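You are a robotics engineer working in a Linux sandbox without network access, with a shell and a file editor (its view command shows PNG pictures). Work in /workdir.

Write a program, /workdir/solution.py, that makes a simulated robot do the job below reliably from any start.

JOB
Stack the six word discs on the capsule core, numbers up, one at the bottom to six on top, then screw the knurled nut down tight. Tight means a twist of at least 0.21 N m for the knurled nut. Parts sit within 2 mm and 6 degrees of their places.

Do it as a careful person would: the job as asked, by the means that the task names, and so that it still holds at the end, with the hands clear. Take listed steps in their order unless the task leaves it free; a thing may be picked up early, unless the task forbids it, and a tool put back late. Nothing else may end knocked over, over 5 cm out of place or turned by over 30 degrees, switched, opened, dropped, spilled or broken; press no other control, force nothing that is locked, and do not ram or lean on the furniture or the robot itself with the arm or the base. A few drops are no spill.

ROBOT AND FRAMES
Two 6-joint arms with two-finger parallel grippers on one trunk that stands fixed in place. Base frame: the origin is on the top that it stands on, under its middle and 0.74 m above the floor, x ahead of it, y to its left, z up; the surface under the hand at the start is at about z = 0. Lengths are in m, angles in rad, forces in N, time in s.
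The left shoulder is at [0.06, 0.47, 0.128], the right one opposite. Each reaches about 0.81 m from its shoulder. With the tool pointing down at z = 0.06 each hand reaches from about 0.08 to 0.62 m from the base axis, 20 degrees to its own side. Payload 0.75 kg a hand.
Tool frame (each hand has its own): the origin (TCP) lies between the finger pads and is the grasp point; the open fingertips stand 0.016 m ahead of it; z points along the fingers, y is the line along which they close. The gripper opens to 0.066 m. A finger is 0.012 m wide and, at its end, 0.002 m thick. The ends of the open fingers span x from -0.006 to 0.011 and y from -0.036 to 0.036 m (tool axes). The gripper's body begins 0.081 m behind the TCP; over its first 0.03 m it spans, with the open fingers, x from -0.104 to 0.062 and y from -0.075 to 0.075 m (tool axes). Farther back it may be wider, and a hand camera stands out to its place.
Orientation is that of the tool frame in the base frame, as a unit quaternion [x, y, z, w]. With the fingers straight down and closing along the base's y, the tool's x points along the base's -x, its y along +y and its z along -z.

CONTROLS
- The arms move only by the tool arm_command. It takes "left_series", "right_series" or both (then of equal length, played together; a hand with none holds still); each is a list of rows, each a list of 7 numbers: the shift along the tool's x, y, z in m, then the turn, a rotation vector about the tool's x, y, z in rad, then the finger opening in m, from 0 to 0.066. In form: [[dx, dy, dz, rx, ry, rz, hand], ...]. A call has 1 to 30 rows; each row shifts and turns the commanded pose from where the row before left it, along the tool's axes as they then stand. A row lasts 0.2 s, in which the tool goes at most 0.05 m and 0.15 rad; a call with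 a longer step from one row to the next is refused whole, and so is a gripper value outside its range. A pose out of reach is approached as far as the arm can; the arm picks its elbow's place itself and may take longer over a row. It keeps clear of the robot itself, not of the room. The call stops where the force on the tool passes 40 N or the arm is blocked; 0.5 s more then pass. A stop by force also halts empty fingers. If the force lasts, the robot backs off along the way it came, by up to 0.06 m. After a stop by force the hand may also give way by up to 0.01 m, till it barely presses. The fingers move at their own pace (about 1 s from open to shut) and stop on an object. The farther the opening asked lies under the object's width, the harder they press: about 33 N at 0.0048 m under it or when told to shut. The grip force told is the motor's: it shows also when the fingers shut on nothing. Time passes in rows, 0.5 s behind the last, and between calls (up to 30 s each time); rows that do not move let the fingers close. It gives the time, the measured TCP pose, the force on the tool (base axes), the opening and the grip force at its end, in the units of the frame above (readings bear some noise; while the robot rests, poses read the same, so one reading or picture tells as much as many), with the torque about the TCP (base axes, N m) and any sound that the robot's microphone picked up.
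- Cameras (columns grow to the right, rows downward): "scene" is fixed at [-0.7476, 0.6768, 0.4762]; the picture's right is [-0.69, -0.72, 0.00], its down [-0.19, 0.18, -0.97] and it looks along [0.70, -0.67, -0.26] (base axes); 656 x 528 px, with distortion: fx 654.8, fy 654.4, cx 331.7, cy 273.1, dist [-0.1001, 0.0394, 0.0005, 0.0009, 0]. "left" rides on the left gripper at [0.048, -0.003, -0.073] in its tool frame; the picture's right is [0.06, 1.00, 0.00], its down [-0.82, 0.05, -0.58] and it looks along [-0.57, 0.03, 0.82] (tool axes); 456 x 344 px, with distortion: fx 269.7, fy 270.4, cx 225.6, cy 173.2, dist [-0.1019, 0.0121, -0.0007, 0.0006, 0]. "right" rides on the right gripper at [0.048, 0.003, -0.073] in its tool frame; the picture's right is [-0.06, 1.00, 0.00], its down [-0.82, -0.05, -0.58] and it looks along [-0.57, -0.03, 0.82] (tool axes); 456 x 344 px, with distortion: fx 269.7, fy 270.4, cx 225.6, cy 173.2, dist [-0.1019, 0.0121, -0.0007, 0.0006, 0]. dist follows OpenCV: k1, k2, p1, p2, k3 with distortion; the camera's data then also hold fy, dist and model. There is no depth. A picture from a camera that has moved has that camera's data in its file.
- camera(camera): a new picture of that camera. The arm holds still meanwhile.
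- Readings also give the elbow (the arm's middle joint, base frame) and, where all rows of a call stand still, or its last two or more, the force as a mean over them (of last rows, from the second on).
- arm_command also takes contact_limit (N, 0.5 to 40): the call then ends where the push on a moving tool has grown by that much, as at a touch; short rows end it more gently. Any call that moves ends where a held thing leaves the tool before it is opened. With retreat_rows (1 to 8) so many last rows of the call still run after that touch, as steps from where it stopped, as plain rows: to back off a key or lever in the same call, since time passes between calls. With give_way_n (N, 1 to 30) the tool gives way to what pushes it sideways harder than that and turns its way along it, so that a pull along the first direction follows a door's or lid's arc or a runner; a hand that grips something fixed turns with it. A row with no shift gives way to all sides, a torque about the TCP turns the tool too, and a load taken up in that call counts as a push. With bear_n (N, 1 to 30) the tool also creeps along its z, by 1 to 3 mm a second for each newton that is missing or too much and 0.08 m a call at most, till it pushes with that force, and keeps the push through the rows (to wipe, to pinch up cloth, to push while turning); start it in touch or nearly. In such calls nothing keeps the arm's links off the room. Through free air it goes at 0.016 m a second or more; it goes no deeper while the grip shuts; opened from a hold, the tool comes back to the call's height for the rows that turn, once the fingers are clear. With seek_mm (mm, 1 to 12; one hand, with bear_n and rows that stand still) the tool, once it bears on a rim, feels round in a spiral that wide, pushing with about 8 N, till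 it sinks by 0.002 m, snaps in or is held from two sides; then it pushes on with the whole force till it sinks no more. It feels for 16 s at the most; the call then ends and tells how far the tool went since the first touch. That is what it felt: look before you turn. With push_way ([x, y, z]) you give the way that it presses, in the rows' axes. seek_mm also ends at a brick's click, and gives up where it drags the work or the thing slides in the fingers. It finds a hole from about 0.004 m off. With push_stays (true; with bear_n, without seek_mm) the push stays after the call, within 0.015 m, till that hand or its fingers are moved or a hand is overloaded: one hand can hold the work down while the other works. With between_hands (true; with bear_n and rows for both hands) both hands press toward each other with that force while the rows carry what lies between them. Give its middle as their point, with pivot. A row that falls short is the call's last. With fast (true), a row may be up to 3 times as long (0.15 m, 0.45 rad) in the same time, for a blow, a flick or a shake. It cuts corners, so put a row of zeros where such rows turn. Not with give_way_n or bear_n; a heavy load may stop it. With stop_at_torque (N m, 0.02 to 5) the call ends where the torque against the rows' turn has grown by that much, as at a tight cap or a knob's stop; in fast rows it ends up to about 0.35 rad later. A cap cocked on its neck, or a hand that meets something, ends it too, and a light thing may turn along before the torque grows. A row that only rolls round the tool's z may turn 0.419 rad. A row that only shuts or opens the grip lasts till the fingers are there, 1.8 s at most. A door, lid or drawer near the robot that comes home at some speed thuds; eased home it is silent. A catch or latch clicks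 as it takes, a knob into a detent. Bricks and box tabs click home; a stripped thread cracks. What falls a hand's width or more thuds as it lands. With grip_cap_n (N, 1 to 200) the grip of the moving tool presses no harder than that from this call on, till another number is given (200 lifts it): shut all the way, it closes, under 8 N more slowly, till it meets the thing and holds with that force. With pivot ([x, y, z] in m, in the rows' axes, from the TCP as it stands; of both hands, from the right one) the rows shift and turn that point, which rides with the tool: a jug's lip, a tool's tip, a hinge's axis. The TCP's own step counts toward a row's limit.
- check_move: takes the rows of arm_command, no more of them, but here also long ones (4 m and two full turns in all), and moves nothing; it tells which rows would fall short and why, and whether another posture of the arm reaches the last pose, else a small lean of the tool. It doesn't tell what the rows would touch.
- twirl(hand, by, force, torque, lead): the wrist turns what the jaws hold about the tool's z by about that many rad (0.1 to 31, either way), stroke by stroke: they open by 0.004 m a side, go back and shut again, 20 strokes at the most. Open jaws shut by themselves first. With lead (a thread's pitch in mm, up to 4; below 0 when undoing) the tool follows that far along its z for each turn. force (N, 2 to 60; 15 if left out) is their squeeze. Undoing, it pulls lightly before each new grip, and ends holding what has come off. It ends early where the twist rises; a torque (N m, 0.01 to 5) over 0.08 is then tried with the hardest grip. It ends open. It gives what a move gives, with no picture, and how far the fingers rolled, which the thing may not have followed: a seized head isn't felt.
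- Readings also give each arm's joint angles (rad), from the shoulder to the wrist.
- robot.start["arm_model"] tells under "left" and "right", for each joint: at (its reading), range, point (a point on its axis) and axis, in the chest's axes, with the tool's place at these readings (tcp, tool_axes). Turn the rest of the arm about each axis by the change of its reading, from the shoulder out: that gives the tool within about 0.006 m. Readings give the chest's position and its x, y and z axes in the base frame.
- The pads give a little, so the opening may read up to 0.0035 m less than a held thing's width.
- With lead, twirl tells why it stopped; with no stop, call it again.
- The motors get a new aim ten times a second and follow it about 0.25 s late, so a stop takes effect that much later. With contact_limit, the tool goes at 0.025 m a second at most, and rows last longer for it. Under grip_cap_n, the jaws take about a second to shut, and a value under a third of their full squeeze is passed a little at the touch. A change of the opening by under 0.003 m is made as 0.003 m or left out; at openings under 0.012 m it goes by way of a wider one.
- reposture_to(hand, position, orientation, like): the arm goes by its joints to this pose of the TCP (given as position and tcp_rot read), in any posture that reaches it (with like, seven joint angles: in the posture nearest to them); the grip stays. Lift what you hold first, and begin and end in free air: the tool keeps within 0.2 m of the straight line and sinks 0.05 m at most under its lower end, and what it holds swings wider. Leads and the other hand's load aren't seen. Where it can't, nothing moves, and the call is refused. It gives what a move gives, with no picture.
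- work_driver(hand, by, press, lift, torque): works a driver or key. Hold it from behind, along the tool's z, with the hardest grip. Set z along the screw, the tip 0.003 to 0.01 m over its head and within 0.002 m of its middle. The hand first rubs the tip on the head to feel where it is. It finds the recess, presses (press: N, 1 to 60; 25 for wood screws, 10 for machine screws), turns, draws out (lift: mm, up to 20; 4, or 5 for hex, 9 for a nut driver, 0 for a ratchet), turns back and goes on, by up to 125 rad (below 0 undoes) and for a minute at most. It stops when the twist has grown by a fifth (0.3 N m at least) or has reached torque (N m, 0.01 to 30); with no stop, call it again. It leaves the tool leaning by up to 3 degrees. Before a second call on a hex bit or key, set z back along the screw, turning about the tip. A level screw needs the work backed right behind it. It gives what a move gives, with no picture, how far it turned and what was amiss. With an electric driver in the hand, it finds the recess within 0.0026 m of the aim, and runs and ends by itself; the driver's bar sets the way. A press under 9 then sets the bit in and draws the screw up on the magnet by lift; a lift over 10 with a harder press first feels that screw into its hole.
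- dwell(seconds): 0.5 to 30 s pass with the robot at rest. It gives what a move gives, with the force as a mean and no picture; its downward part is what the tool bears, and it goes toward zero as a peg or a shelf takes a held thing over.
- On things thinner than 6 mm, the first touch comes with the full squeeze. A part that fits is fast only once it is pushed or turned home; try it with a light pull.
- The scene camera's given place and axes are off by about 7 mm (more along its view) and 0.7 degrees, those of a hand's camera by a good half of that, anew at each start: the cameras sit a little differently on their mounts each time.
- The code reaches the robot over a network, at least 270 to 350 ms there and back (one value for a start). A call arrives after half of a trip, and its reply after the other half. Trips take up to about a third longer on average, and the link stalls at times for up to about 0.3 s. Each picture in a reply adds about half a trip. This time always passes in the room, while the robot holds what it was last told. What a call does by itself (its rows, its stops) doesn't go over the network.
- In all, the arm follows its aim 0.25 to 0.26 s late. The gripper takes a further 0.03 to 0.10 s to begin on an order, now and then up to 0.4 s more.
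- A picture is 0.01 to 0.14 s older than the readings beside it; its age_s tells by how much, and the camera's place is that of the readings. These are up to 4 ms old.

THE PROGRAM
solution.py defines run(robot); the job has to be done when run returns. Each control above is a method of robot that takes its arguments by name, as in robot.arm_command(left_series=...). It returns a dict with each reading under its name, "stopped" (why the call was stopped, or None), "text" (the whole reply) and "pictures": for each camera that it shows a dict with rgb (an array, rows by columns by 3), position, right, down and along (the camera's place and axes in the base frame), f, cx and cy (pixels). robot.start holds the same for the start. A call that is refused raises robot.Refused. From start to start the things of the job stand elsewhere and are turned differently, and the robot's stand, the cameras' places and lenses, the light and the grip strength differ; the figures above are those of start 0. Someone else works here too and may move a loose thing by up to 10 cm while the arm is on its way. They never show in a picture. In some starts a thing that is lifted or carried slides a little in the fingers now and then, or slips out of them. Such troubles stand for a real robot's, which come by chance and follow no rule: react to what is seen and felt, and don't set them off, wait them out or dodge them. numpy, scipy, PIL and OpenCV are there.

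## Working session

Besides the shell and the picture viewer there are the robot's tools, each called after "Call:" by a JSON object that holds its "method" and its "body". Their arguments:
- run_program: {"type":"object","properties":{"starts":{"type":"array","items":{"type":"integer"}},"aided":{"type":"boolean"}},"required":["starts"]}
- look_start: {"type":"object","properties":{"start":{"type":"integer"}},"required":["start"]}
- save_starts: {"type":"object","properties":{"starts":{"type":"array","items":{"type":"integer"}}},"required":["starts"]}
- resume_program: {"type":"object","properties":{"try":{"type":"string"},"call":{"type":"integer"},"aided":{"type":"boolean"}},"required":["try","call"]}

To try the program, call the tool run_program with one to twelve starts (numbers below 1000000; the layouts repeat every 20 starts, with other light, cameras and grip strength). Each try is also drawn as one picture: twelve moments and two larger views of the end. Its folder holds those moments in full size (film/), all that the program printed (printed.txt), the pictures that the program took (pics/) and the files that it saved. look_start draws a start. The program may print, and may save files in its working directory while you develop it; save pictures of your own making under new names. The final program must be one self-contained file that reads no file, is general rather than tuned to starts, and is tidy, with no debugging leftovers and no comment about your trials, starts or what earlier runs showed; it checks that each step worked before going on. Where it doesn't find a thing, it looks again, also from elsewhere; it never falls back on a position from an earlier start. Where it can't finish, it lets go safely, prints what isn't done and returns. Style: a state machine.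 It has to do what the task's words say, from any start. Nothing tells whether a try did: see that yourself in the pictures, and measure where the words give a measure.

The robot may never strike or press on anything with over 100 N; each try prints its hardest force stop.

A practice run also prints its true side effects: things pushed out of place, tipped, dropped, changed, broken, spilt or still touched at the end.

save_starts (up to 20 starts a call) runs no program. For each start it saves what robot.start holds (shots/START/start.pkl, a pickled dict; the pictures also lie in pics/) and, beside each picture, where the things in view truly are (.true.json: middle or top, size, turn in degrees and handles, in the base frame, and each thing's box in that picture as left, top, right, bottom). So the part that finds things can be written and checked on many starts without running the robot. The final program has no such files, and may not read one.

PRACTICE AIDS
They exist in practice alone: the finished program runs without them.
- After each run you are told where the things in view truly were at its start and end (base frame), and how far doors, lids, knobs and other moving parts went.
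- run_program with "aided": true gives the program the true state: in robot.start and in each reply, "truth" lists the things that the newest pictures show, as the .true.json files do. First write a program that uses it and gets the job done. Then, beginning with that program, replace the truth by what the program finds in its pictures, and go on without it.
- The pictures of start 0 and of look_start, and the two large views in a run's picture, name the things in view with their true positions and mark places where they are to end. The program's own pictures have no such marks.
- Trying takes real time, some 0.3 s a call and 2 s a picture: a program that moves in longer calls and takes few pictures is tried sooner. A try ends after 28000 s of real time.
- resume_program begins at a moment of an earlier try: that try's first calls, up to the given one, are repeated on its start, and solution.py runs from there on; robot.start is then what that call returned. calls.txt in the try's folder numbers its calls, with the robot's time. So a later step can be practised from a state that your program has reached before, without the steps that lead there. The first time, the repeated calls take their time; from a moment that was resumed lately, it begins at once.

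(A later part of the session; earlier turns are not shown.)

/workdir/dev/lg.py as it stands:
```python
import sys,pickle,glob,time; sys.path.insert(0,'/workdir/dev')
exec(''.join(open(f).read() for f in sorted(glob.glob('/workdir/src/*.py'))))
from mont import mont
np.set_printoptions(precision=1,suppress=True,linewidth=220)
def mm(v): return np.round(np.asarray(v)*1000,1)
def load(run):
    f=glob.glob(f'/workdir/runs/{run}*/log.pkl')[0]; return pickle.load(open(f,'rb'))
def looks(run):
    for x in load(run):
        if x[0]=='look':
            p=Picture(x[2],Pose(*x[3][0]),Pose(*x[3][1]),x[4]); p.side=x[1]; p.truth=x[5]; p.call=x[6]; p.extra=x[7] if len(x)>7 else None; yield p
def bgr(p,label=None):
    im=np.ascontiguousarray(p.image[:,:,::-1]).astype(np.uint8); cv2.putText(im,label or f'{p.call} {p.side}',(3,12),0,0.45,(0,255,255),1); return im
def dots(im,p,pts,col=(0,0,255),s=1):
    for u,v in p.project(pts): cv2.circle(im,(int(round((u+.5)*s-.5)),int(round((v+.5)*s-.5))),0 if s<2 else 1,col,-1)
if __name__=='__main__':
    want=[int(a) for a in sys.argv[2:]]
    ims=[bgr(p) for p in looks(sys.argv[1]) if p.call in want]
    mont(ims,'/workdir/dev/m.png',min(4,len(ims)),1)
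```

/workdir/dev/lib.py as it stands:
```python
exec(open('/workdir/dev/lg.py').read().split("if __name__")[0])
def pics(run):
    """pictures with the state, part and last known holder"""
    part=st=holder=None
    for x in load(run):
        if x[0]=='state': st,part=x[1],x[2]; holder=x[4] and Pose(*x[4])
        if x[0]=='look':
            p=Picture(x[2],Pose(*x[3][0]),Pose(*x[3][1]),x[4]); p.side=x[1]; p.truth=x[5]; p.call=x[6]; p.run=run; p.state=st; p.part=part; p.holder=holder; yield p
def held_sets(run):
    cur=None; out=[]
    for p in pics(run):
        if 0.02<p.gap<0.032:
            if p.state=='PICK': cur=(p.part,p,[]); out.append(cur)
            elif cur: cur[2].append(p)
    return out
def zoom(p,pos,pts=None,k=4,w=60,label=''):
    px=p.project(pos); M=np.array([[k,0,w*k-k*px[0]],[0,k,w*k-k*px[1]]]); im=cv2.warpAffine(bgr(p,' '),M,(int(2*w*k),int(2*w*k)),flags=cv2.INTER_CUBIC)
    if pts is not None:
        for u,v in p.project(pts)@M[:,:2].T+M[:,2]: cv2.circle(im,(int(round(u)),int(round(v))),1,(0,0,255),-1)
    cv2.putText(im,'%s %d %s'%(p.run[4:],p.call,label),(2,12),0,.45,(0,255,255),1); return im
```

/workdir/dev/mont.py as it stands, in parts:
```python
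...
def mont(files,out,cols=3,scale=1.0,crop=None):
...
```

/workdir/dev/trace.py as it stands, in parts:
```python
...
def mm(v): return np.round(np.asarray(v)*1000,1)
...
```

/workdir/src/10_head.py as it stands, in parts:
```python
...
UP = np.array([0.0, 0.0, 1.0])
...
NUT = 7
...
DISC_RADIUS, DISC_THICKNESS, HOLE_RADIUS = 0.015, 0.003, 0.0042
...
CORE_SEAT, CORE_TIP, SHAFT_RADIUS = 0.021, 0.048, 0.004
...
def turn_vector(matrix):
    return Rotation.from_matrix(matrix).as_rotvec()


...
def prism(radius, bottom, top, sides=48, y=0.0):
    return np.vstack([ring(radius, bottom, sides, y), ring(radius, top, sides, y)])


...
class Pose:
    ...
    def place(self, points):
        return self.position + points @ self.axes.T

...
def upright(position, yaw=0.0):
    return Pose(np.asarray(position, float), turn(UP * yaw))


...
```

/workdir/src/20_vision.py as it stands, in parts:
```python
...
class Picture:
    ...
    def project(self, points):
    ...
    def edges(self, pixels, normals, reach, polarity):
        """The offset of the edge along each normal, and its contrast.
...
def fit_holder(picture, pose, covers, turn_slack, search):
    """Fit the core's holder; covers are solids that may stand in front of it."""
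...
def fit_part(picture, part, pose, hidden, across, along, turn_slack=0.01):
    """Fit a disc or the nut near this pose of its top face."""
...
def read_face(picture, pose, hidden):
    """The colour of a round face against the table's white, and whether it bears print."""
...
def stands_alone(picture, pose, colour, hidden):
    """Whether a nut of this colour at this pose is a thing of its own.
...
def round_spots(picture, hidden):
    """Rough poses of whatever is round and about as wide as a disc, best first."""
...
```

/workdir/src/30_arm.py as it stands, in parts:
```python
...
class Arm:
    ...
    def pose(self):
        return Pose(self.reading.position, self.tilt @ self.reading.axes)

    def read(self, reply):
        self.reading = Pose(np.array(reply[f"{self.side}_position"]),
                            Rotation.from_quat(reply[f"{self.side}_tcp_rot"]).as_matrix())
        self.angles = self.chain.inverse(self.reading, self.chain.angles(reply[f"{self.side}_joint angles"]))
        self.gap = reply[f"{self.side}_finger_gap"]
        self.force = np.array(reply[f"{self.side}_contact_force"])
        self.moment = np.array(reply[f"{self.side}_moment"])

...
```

```bash
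cd /workdir; cat > dev/g1.py <<'EOF'
exec(open('/workdir/dev/lib.py').read())
ims=[]
for p in pics(sys.argv[1]):
    if int(sys.argv[2])<=p.call<=int(sys.argv[3]):
        print(p.call,p.state,mm(p.tool.position),' | '.join('%s %s y%.0f t%s'%(t['name'].split()[1][:4],(np.array(t['centre'])*1000).round().astype(int),t['yaw'],t['tilt']) for t in p.truth or [] if t['name'] in('knurled nut','capsule core') or (t['name']=='word disc' and t['centre'][2]>0.0365)))
        ims.append(bgr(p))
mont(ims[:12],'/workdir/dev/m.png',4,1)
EOF
python dev/g1.py 021_start41 250 380
```

```text
250 PICK [ 271.  -144.5   21.3] disc [285 -50  38] y-110 t0 | nut [ 269 -144    7] y97 t0 | core [285 -50  28] y-90 t0
252 CARRY [288.7 -50.5  94.5] disc [285 -50  38] y-110 t0 | nut [287 -50  80] y97 t0 | core [285 -50  28] y-90 t0
257 ALIGN [288.  -48.3  71.9] disc [285 -50  38] y-110 t0 | nut [286 -48  57] y97 t1 | core [285 -50  28] y-90 t0
266 ALIGN [288.1 -50.1  72.4] disc [286 -49  39] y-75 t1 | disc [286 -49  42] y-110 t1 | nut [286 -50  58] y97 t1 | core [285 -50  32] y-90 t1
275 ALIGN [287.8 -48.2  71.2] disc [285 -49  38] y-74 t3 | disc [285 -48  41] y-110 t3 | nut [286 -48  57] y98 t3 | core [285 -49  31] y-90 t3
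277 ALIGN [288.1 -49.4  70.5] disc [286 -49  37] y-74 t2 | disc [286 -49  40] y-110 t2 | nut [286 -49  56] y98 t2 | core [285 -50  30] y-90 t2
290 SEAT_NUT [287.9 -48.2  69.1] disc [286 -48  39] y-110 t3 | nut [286 -48  55] y98 t3 | core [285 -49  29] y-89 t3
306 ALIGN [287.3 -50.   74.5] disc [284 -49  37] y-104 t4 | disc [285 -49  40] y-104 t4 | disc [284 -49  43] y-119 t4 | disc [285 -49  46] y-73 t4 | disc [285 -49  49] y-109 t4 | nut [286 -50  64] y101 t3 | core [285 -49  38] y-89 t4
328 ALIGN [288.1 -49.8  68.1] disc [285 -49  37] y-99 t6 | disc [285 -49  40] y-99 t6 | disc [285 -49  43] y-115 t6 | disc [286 -50  45] y-69 t6 | disc [286 -50  48] y-104 t6 | nut [287 -52  64] y106 t6 | core [285 -49  38] y-84 t6
348 CARRY [285.8 -47.4  79. ] disc [289 -58  37] y-126 t34 | disc [291 -59  39] y-80 t34 | disc [291 -61  42] y-121 t34 | nut [284 -49  76] y104 t4 | core [288 -55  33] y-95 t34
356 ALIGN [288.7 -47.5  62.3] disc [290 -59  39] y-81 t34 | disc [291 -61  41] y-122 t34 | nut [287 -49  60] y104 t3 | core [288 -56  33] y-95 t34
369 ALIGN [288.2 -47.2  62.6] disc [289 -58  37] y-124 t35 | disc [289 -59  39] y-81 t35 | disc [290 -61  42] y-123 t35 | nut [287 -49  59] y102 t2 | core [288 -55  34] y-92 t35
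378 ALIGN [287.4 -48.4  62.8] disc [288 -59  37] y-125 t35 | disc [288 -60  40] y-81 t35 | disc [289 -62  42] y-124 t35 | nut [286 -50  60] y100 t2 | core [287 -56  34] y-92 t35
```

View /workdir/dev/m.png

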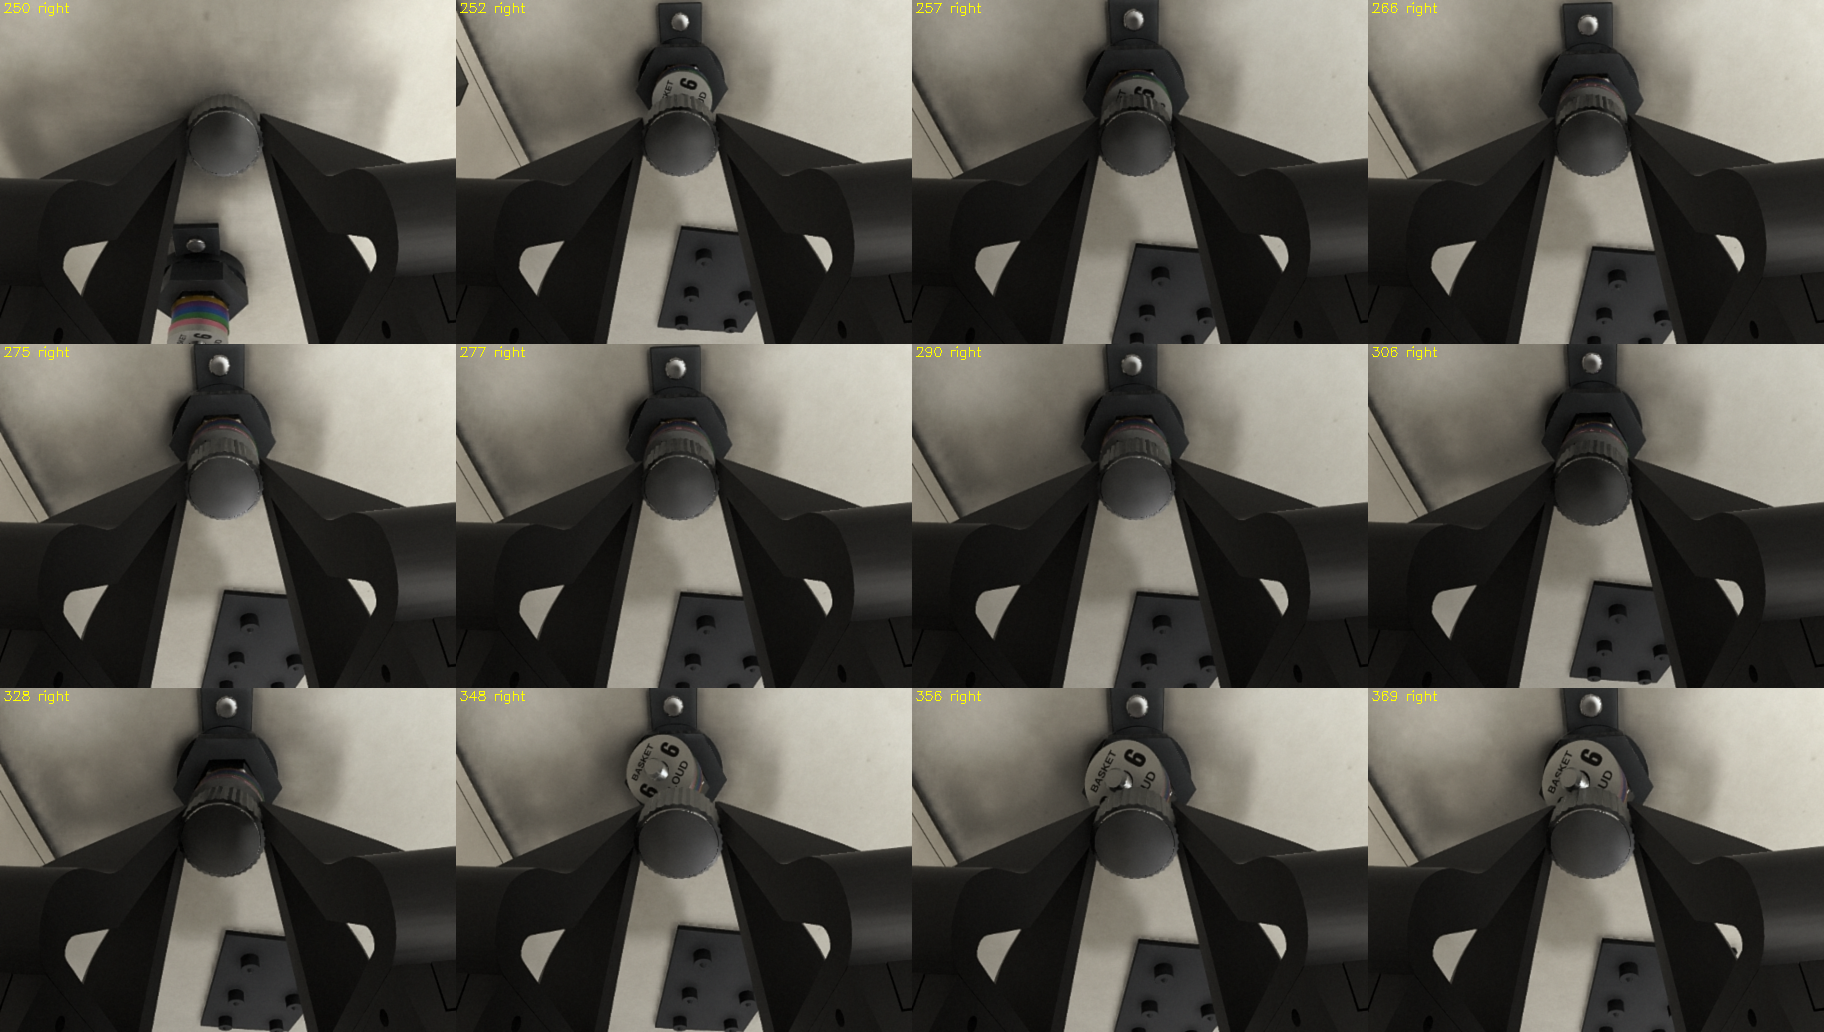

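```bash
cd /workdir; awk '/== FIND_PART part 7/{f=1} f' runs/021_start48/printed.txt | grep -v "     e \[" | cut -c1-200 | head -120
```

```text
== FIND_PART part 7 [285] t 369.6 cpu 17
   [286] l -> [240. 380. 220.] err [-4.6 -2.2  1.4] [-1.  -0.  -0.5] F [ 4.4 -2.5  2.3] gap 66.0
   [287] r -> [ 260.  -344.7  170. ] err [-0.4  0.4 -0.4] [-0.  -0.2  0.3] F [-0.4 -1.   2.9] gap 66.0
   [288] right mount [ 47.   -1.5 -69. ] n2
   [288] note 7[ 284 -271   16]
   [289] r -> [ 260.  -274.7  170. ] err [-1.7  0.5  0.9] [-0.2  0.1 -0.2] F [-2.  -4.  -1.5] gap 66.0
   [290] right mount [ 47.   -1.5 -69.1] n3
   [290] note 7[ 280 -275   22]
   [291] r -> [235.  -79.7 110. ] err [ 1.4  2.4 -1.8] [-0.1 -0.6  0.2] F [-2.2 -7.1 -1.4] gap 66.0
   [292] holder s0.79 v1.00 [234.6 -57.9   1.4] ax [2.3 1.3] tilt [ 1.3 -2.3  0. ]
   [292] note 
   [292] arm right lean 0.00 target [ 279.8 -275.1   22. ]
== PICK part 7 [292] t 384.1 cpu 19
   [293] r -> [ 279.8 -273.6   75. ] err [-0.6 -0.   0.8] [ 0.7  0.4 -0.1] F [ 0.  -0.1  1.8] gap 48.0
   [294] note 
PICK, the knurled nut: it does not show where it was seen before
== RECOVER part 7 [294] t 389.7 cpu 20
   [295] grip 66 gap 66.0 force 0.0 at [ 279.  -273.9   75.3]
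== INSPECT part 7 [295] t 392.4 cpu 20
   [296] r -> [238.9 -55.6 140. ] err [-1.2 -1.6 -0.9] [-0.4 -0.3 -0.3] F [-2.5 -7.4 -2.7] gap 66.0
   [297] holder s0.95 v0.99 [238.1 -55.2   2.3] ax [-0.  -0.3] tilt [ 1.  -2.3  0. ]
   [297] nut s0.99 v1.00 printed True in holder None  disc [235 -50  38] y-117 t0 | nut [ 287 -267    7] y88 t0 | core [235 -50  28] y-90 t0
   [297] note 
   [297] inspected s0.00 v0.00 top [ -6.2   9.8 -10.7] False
== FIND_PART part 7 [297] t 396.2 cpu 21
   [298] r -> [ 260.  -343.9  170. ] err [ 2.  -0.8  0.4] [0.1 0.1 0. ] F [4.2 3.6 0.7] gap 66.0
   [299] note 7[ 290 -269   18]
   [300] r -> [ 260.  -273.9  170. ] err [-2.4  1.8  0.9] [ 0.2  0.  -0.2] F [-2.4 -2.7 -2.3] gap 66.0
   [301] note 7[ 285 -272   24]
   [301] arm right lean 0.00 target [ 285.3 -272.5   24. ]
== PICK part 7 [301] t 404.5 cpu 23
   [302] r -> [ 285.3 -271.    75. ] err [ 0.  -0.   0.3] [ 0.   0.2 -0.2] F [0.6 0.7 2.4] gap 48.0
   [303] note 7[ 288 -269   13]
   [303] recognised [ 287.8 -269.2   13.2] ax [0. 0.]
   [304] r -> [ 287.8 -267.7   35.2] err [-0.6  2.5  0.8] [ 0.2 -0.2  0.4] F [1.2 0.3 2.8] gap 48.0
   [305] target s0.78 v1.00 [ 287.6 -269.1   13.7] ax [0. 0.] tool [ 3.9 -0.3 22.3] ax [-0.2 -0.2]
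   [306] r -> [ 287.6 -267.6   18.7] err [ 1.  -1.4  0.3] [-0.1  0.2  0. ] F [1.1 0.3 3.2] gap 48.0
   [308] settle True miss [ 0.3 -0.5 -0.9] F [0.7 0.9 2.7]
   [309] target s0.83 v1.00 [ 288.2 -270.8   15.5] ax [0. 0.] tool [ 2.7 -0.3  2.3] ax [0.1 0.2]
   [313] settle True miss [0.3 0.1 1.3] F [-2.4 -1.  -1.5]
   [314] grip 0 gap 27.0 force 27.7 at [ 290.1 -268.7   23.2]
   [315] held s0.86 v0.73 [ 1.9 -0.   6. ] ax [0.6 1. ]
== CARRY part 7 [315] t 423.4 cpu 24
   [316] r -> [238.1 -53.9  94.3] err [-2.9 -3.3 -3.3] [-0.6 -0.4 -0.1] F [-3.5 -7.  -1.6] gap 27.0
   [317] held s0.88 v0.74 [1.3 0.2 7.7] ax [0.6 1. ]
   [317] holder s0.85 v0.63 [237.9 -55.7   2.7] ax [-0.  0.]
== ALIGN part 7 [317] t 428.3 cpu 24
   [318] r -> [238.3 -54.4  82.4] err [3.  1.2 1. ] [ 0.1 -0.2  0. ] F [0.1 0.  2. ] gap 27.0
   [324] held s0.85 v0.73 [0.9 0.2 8.2] ax [0.6 1. ]
   [324] holder s0.83 v0.61 [237.6 -55.3   2.6] ax [-0.  0.]
== SEAT_NUT part 7 [324] t 436.2 cpu 24
   [330] held s0.84 v0.75 [0.7 0.2 8.9] ax [0.6 1. ]
   [330] holder s0.86 v0.59 [237.8 -55.6   2.6] ax [-0.  0.]
   [331] roll q7 2.694 lead 0.009 at [238.2 -55.1  71.1] F [-1.9 -2.9  6.1] M [ 4. -9.  5.]
== RUN_DOWN part 7 [331] t 446.5 cpu 25
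   [332] grip 66 gap 66.0 force 0.0 at [238.1 -55.2  70.6]
   [332] settle True miss [-0.1 -0.1 -0.5] F [-1.2 -2.9  0.8]
   [333] roll q7 -2.690 lead -0.006 at [238.4 -55.   69.5] F [-1.2 -1.2  1.2] M [12. -3.  4.]
   [334] holder s0.64 v0.77 [237.7 -54.6   2.5] ax [-0.  0.]
   [334] nut s0.87 v1.00 printed False in holder [ 0.3 -0.6 61.3]  disc [235 -50  38] y-119 t0 | nut [235 -50  53] y-93 t0 | core [235 -50  28] y-91 t0
   [336] settle True miss [0.7 0.2 1.9] F [1.2 1.  2.3]
   [337] grip 0 gap 26.7 force 12.9 at [237.2 -56.2  62.6]
   [338] roll q7 2.693 lead 0.006 at [237.8 -56.3  61.4] F [-0.2 -2.5  0. ] M [ 25. -11.   0.]
== RUN_DOWN part 7 [338] t 463.0 cpu 25
   [339] grip 66 gap 65.5 force 0.1 at [237.7 -56.5  61.2]
   [339] settle True miss [-0.1 -0.2 -0.2] F [0.4 0.  2. ]
   [340] roll q7 -2.686 lead -0.008 at [236.3 -57.1  60.8] F [ 0.  -3.1  1.5] M [-5. -2.  0.]
RUN_DOWN, the knurled nut: the core's holder does not show clearly
== RECOVER part 7 [341] t 468.3 cpu 25
   [342] grip 66 gap 65.5 force 0.0 at [236.4 -57.   60.7]
== INSPECT part 7 [342] t 470.4 cpu 25
   [343] r -> [ 237.7 -104.6  130. ] err [ 1.8 -0.2  2.9] [ 0.2 -0.6  0.7] F [3.8 7.  0.2] gap 65.5
   [345] r -> [237.7 -84.6 110. ] err [-1.   0.8  0.9] [-0.2  0.3  0. ] F [-2.9 -6.4 -0.6] gap 65.5
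   [347] r -> [237.7 -54.6 140. ] err [-1.1 -0.  -0.1] [0.1 0.1 0. ] F [-3.2 -7.5 -1.3] gap 65.5
INSPECT, the knurled nut: the core's holder does not show from above
== RECOVER part 7 [348] t 481.8 cpu 26
   [349] grip 66 gap 65.5 force 0.1 at [236.7 -54.4 140.1]
== INSPECT part 7 [349] t 483.6 cpu 26
   [350] r -> [237.7 -84.6 110. ] err [ 1.6  0.1 -0.6] [ 0.4  0.4 -0.1] F [4.4 7.9 0.7] gap 65.5
   [352] r -> [237.7 -54.6 140. ] err [-2.3 -0.8  0.6] [-0.4 -0.1 -0.2] F [-3.7 -6.7 -1.6] gap 65.5
   [353] holder s0.82 v0.98 [237.8 -56.    2.8] ax [0.3 0.7] tilt [ 1.7 -2.5 -0. ]
   [353] holder s0.91 v0.61 [238.4 -54.2   2.4] ax [-0. -0.]
   [353] nut s0.80 v1.00 printed False in holder [-0.8 -3.9 69.1]  disc [235 -50  38] y-120 t0 | nut [235 -50  52] y-41 t0 | core [235 -50  28] y-92 t0
   [354] r -> [238.4 -54.2  62.9] err [3.3 0.4 0.2] [-0.1 -0.6 -0.2] F [0.6 1.5 3.4] gap 65.5
   [354] inspected s0.80 v1.00 top [-0.8 -3.9 69.1] False
== RUN_DOWN part 7 [354] t 491.8 cpu 26
   [355] grip 66 gap 65.5 force 0.1 at [241.6 -53.9  62.8]
   [355] settle True miss [-0.1 -0.1 -0.3] F [0.2 0.8 2.1]
   [356] roll q7 -2.698 lead -0.006 at [242.  -54.5  60.4] F [-0.5  0.2  2.1] M [-10.   5.   5.]
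RUN_DOWN, the knurled nut: the core's holder does not show clearly
== RECOVER part 7 [357] t 494.9 cpu 27
   [358] grip 66 gap 65.5 force 0.0 at [241.8 -54.5  60.1]
== INSPECT part 7 [358] t 496.7 cpu 27
   [360] r -> [ 238.4 -104.2  130. ] err [-2.5 -0.4  1.7] [0.1 0.4 0. ] F [ 4.4  8.  -0.3] gap 65.5
   [362] r -> [238.4 -84.2 110. ] err [ 0.6  1.5 -0.1] [ 0.3 -0.3  0.1] F [-2.9 -5.6 -0.9] gap 65.5
   [364] r -> [238.4 -54.2 140. ] err [ 1.  -1.5 -0.1] [-0.3 -0.2  0.1] F [-3.7 -7.9 -3.1] gap 65.5
INSPECT, the knurled nut: the core's holder does not show from above
== RECOVER part 7 [365] t 509.6 cpu 27
   [366] grip 66 gap 65.5 force 0.1 at [239.4 -55.2 139.9]
== INSPECT part 7 [366] t 511.6 cpu 27
   [367] r -> [238.4 -84.2 110. ] err [ 1.3 -0.7  1. ] [ 0.1  0.2 -0.2] F [3.5 7.  0.9] gap 65.5
   [369] r -> [238.4 -54.2 140. ] err [-4.2 -0.3 -0.1] [-0.2  0.4 -0.1] F [-3.7 -7.8 -1.8] gap 65.5
   [370] holder s0.80 v0.98 [238.5 -54.9   2.6] ax [-0.   0.1] tilt [ 1.8 -2.5 -0. ]
   [370] holder s0.89 v0.64 [238.5 -54.7   2.2] ax [ 0. -0.]
   [370] nut s0.83 v1.00 printed False in holder [-0.9 -1.3 62.2]  disc [235 -50  38] y-120 t0 | nut [235 -50  52] y-41 t0 | core [235 -50  28] y-92 t0
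   [371] r -> [238.5 -54.7  62.7] err [ 3.5  1.7 -1.8] [ 0.1 -0.3  0.2] F [0.3 0.5 2.3] gap 65.5
   [371] inspected s0.83 v1.00 top [-0.9 -1.3 62.2] False
== RUN_DOWN part 7 [371] t 519.9 cpu 28
   [372] grip 66 gap 65.5 force 0.0 at [242.2 -53.1  60.4]
   [372] settle True miss [ 0.2 -0.1 -0.5] F [1.1 1.5 2.4]
   [373] roll q7 -2.693 lead -0.007 at [242.5 -53.9  60. ] F [-0.8  0.4  1. ] M [-12.   4.   4.]
RUN_DOWN, the knurled nut: the core's holder does not show clearly
== RECOVER part 7 [374] t 523.0 cpu 28
   [375] grip 66 gap 65.5 force 0.1 at [242.5 -54.1  59.7]
== INSPECT part 7 [375] t 524.9 cpu 28
   [376] r -> [ 238.5 -104.7  130. ] err [-2.4 -0.7  1.9] [0.2 0.4 0.3] F [ 3.1  6.2 -1.1] gap 65.5
   [378] r -> [238.5 -84.7 110. ] err [0.2 0.  1. ] [ 0.2 -0.3 -0. ] F [-3.3 -6.3  0.1] gap 65.5
   [380] r -> [238.5 -54.7 140. ] err [ 0.6 -0.6 -1.8] [-0.4 -0.3 -0. ] F [-3.  -7.  -1.9] gap 65.5
INSPECT, the knurled nut: the core's holder does not show from above
== RECOVER part 7 [381] t 536.3 cpu 29
```

```bash
cd /workdir; cat > dev/g2.py <<'EOF'
exec(open('/workdir/dev/lib.py').read())
# holder fit residuals: green = supported, red = not
ims=[]
want=[int(a) for a in sys.argv[2:]]
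_fc=fit_contour; K={}
def fit_contour(picture,pose,contour,reaches,*a):
    f=_fc(picture,pose,contour,reaches,*a); K['c']=contour; return f
for p in pics(sys.argv[1]):
    if p.call in want:
        cover=[p.holder.place(prism(DISC_RADIUS,CORE_SEAT,.06))]
        f=fit_holder(p,p.holder,cover,0.0005,0.005); pts,n,pol,v=K['c'](f.pose)
        px=p.project(f.pose.place(pts)); off,con=p.edges(px,n,2,pol); good=(con>.05)&(abs(off)<.9)
        g=fit_holder(p,p.holder,cover,(.03,.03,.05),0.005)
        print(p.call,'%.2f'%f.support,'free %.2f'%g.support,np.round(np.degrees(turn_vector(g.pose.axes@f.pose.axes.T)),1),mm(g.pose.position-f.pose.position),'lowcon %.2f'%np.mean(con<.05))
        c=p.project(f.pose.position+UP*.01); k=3; w=100 if p.tool.position[2]<.09 else 75; k=300/w; M=np.array([[k,0,w*k-k*c[0]],[0,k,w*k-k*c[1]]])
        im=cv2.warpAffine((255*(bgr(p,' ')/255.)**.6).astype(np.uint8),M,(600,600),flags=cv2.INTER_CUBIC)
        for (u,v),ok in zip(px@M[:,:2].T+M[:,2],good): cv2.circle(im,(int(round(u)),int(round(v))),1,(0,255,0) if ok else (0,0,255),-1)
        ims.append(im)
mont(ims,'/workdir/dev/m.png',3,1)
EOF
python dev/g2.py 021_start48 334 341 357 344 346 348
```

```text
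334 0.64 free 0.65 [ 1.   0.2 -0.5] [-0.1  0.   0.3] lowcon 0.28
341 0.59 free 0.60 [ 0.8  0.  -0.3] [-0.   0.   0.2] lowcon 0.32
344 0.85 free 0.83 [ 0.7  0.1 -0.3] [0.1 0.1 0.1] lowcon 0.04
346 0.89 free 0.88 [ 0.1 -0.1 -0.5] [ 0.2 -0.  -0. ] lowcon 0.05
348 0.83 free 0.85 [-0.3  0.6  0.2] [-0.1 -0.   0.2] lowcon 0.06
357 0.57 free 0.65 [ 1.5 -0.3 -0.2] [0.1 0.  0.1] lowcon 0.27
```

View /workdir/dev/m.png

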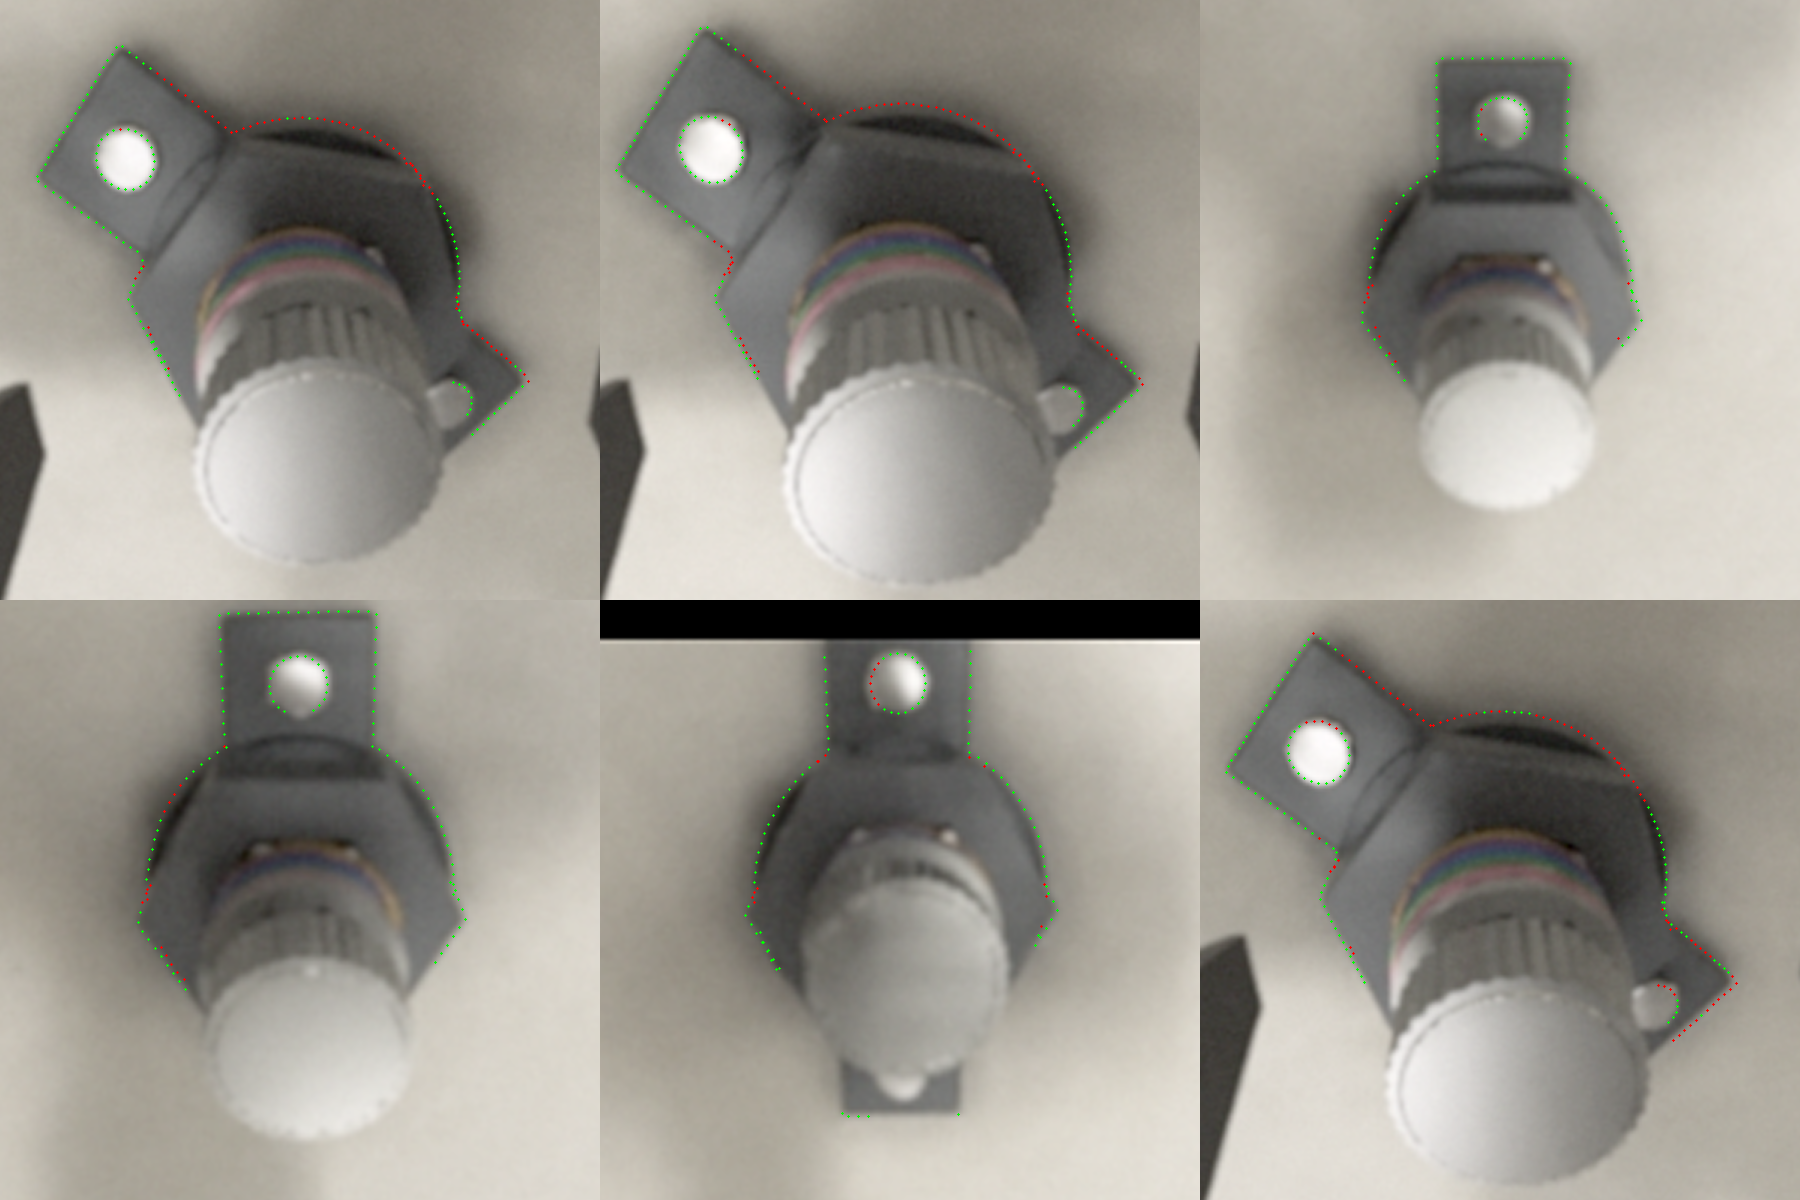

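```bash
cd /workdir; grep -B8 -A16 "PICK, disc 5" runs/021_start42/printed.txt | cut -c1-200; cat > dev/f2.py <<'EOF'
exec(open('/workdir/dev/lib.py').read())
ims=[]
for run,call,pt in eval(sys.argv[1]):
  for p in pics(run):
    if p.call==call:
        ims.append(bgr(p))
        print(mm(p.tool.position),mm(round_spots(p,p.fingers)),[(t['centre']) for t in p.truth if t['name'] in('word disc','knurled nut')])
        for pt,ac in [(np.array(pt)/1000,.015)]+[(s,.002) for s in round_spots(p,p.fingers)[:2]]:
            depth=.17*np.linalg.norm(pt-p.camera.position)
            f=fit_part(p,6,upright(pt),p.fingers,ac,depth); print('disc',f.support,f.visible,mm(f.pose.position),np.round(read_face(p,f.pose,p.fingers)[0]*100),read_face(p,f.pose,p.fingers)[1])
            f=fit_part(p,NUT,upright(pt),p.fingers,max(ac,.008),depth); c,pr=read_face(p,f.pose,p.fingers); print('nut',f.support,f.visible,mm(f.pose.position),np.round(c*100),pr,stands_alone(p,f.pose,c,p.fingers))
mont(ims,'/workdir/dev/m.png',3,2)
EOF
python dev/f2.py "[('021_start48',294,[279.8,-275.1,22])]"
```

```text
   [243] l -> [185.   35.4 110. ] err [ 2.1 -0.1  0.1] [-0.  -0.7 -0.4] F [ 2.9 -9.4  0.2] gap 65.8
   [244] holder s0.92 v1.00 [183.5   5.8   4. ] ax [ 0.2 -0.2] tilt [ 0.8 -5.6 -0. ]
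   [244] inspected s0.71 v1.00 top [-0.5 -0.8 33.5] True
== FIND_PART part 5 [244] t 337.9 cpu 19
   [244] arm left lean 0.00 target [101.2  95.3  -9.9]
== PICK part 5 [244] t 337.9 cpu 19
   [245] l -> [101.2  92.8  79.5] err [-3.3  0.6  0. ] [-0.2  0.4  0.7] F [-0.7 -1.6  3.6] gap 47.8
   [246] note 5[106 135  26]
PICK, disc 5: it does not show where it was seen before
== RECOVER part 5 [246] t 341.7 cpu 20
   [247] grip 66 gap 65.8 force 0.0 at [98.  93.8 78.9]
== INSPECT part 5 [247] t 344.6 cpu 20
   [248] l -> [183.8   5.3 140. ] err [ 3.   0.7 -1.3] [ 0.1  0.  -0.2] F [-2.9  9.  -2.1] gap 65.8
   [249] holder s0.94 v1.00 [184.8   5.6   4.4] ax [-0.2  0. ] tilt [ 0.8 -5.4 -0. ]
   [249] note 7[140 -60  28]
   [249] inspected s0.97 v0.65 top [243.  -77.6 -10.8] True
== FIND_PART part 5 [249] t 347.8 cpu 21
   [249] arm left lean 0.00 target [105.6 135.   26.2]
== PICK part 5 [249] t 347.8 cpu 21
   [250] l -> [105.6 132.5  79.5] err [-1.7  0.9  0.4] [-0.3  0.   0.7] F [0.1 0.6 2.1] gap 47.8
   [251] note 5[105 135  25]
   [251] recognised [104.9 135.3  24.8] ax [-0.   0.1]
   [252] l -> [104.9 132.8  46.8] err [ 1.4 -1.7  0.4] [-0.2  0.1 -0.2] F [-0.1 -1.4  3.2] gap 47.8
   [253] target s0.79 v1.00 [105.4 134.9  24.8] ax [-0.4  0. ] tool [ 3.8 -0.8 22.4] ax [-0.1 -0.5]
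   [254] l -> [105.4 132.4  34.3] err [-0.4 -0.8  1. ] [-0.1  0.   0.1] F [ 0.6 -1.   3.6] gap 47.8
[ 279.2 -273.6   75.8] [[ 287.6 -272.5   14. ]
 [ 239.6 -300.5   14. ]] [[0.235, -0.05, 0.023], [0.235, -0.05, 0.026], [0.235, -0.05, 0.029], [0.235, -0.05, 0.032], [0.235, -0.05, 0.035], [0.235, -0.05, 0.038], [0.287, -0.267, 0.007]]
disc 0.49612403100775193 1.0 [ 288.3 -263.7    0.6] [48. 48. 48.] False
nut 0.6414890289306641 1.0 [ 288.5 -265.5    7.1] [49. 49. 48.] False True
disc 0.45774647887323944 1.0 [ 288.7 -272.1   16.3] [46. 47. 47.] False
nut 0.6465211510658264 1.0 [ 287.6 -268.6   12.3] [48. 49. 49.] False True
disc 0.09923664122137404 0.903448275862069 [ 236.  -299.3   -0.7] [84. 83. 83.] False
nut 0.2781822979450226 1.0 [ 233.3 -296.6   18. ] [86. 85. 85.] False True
```

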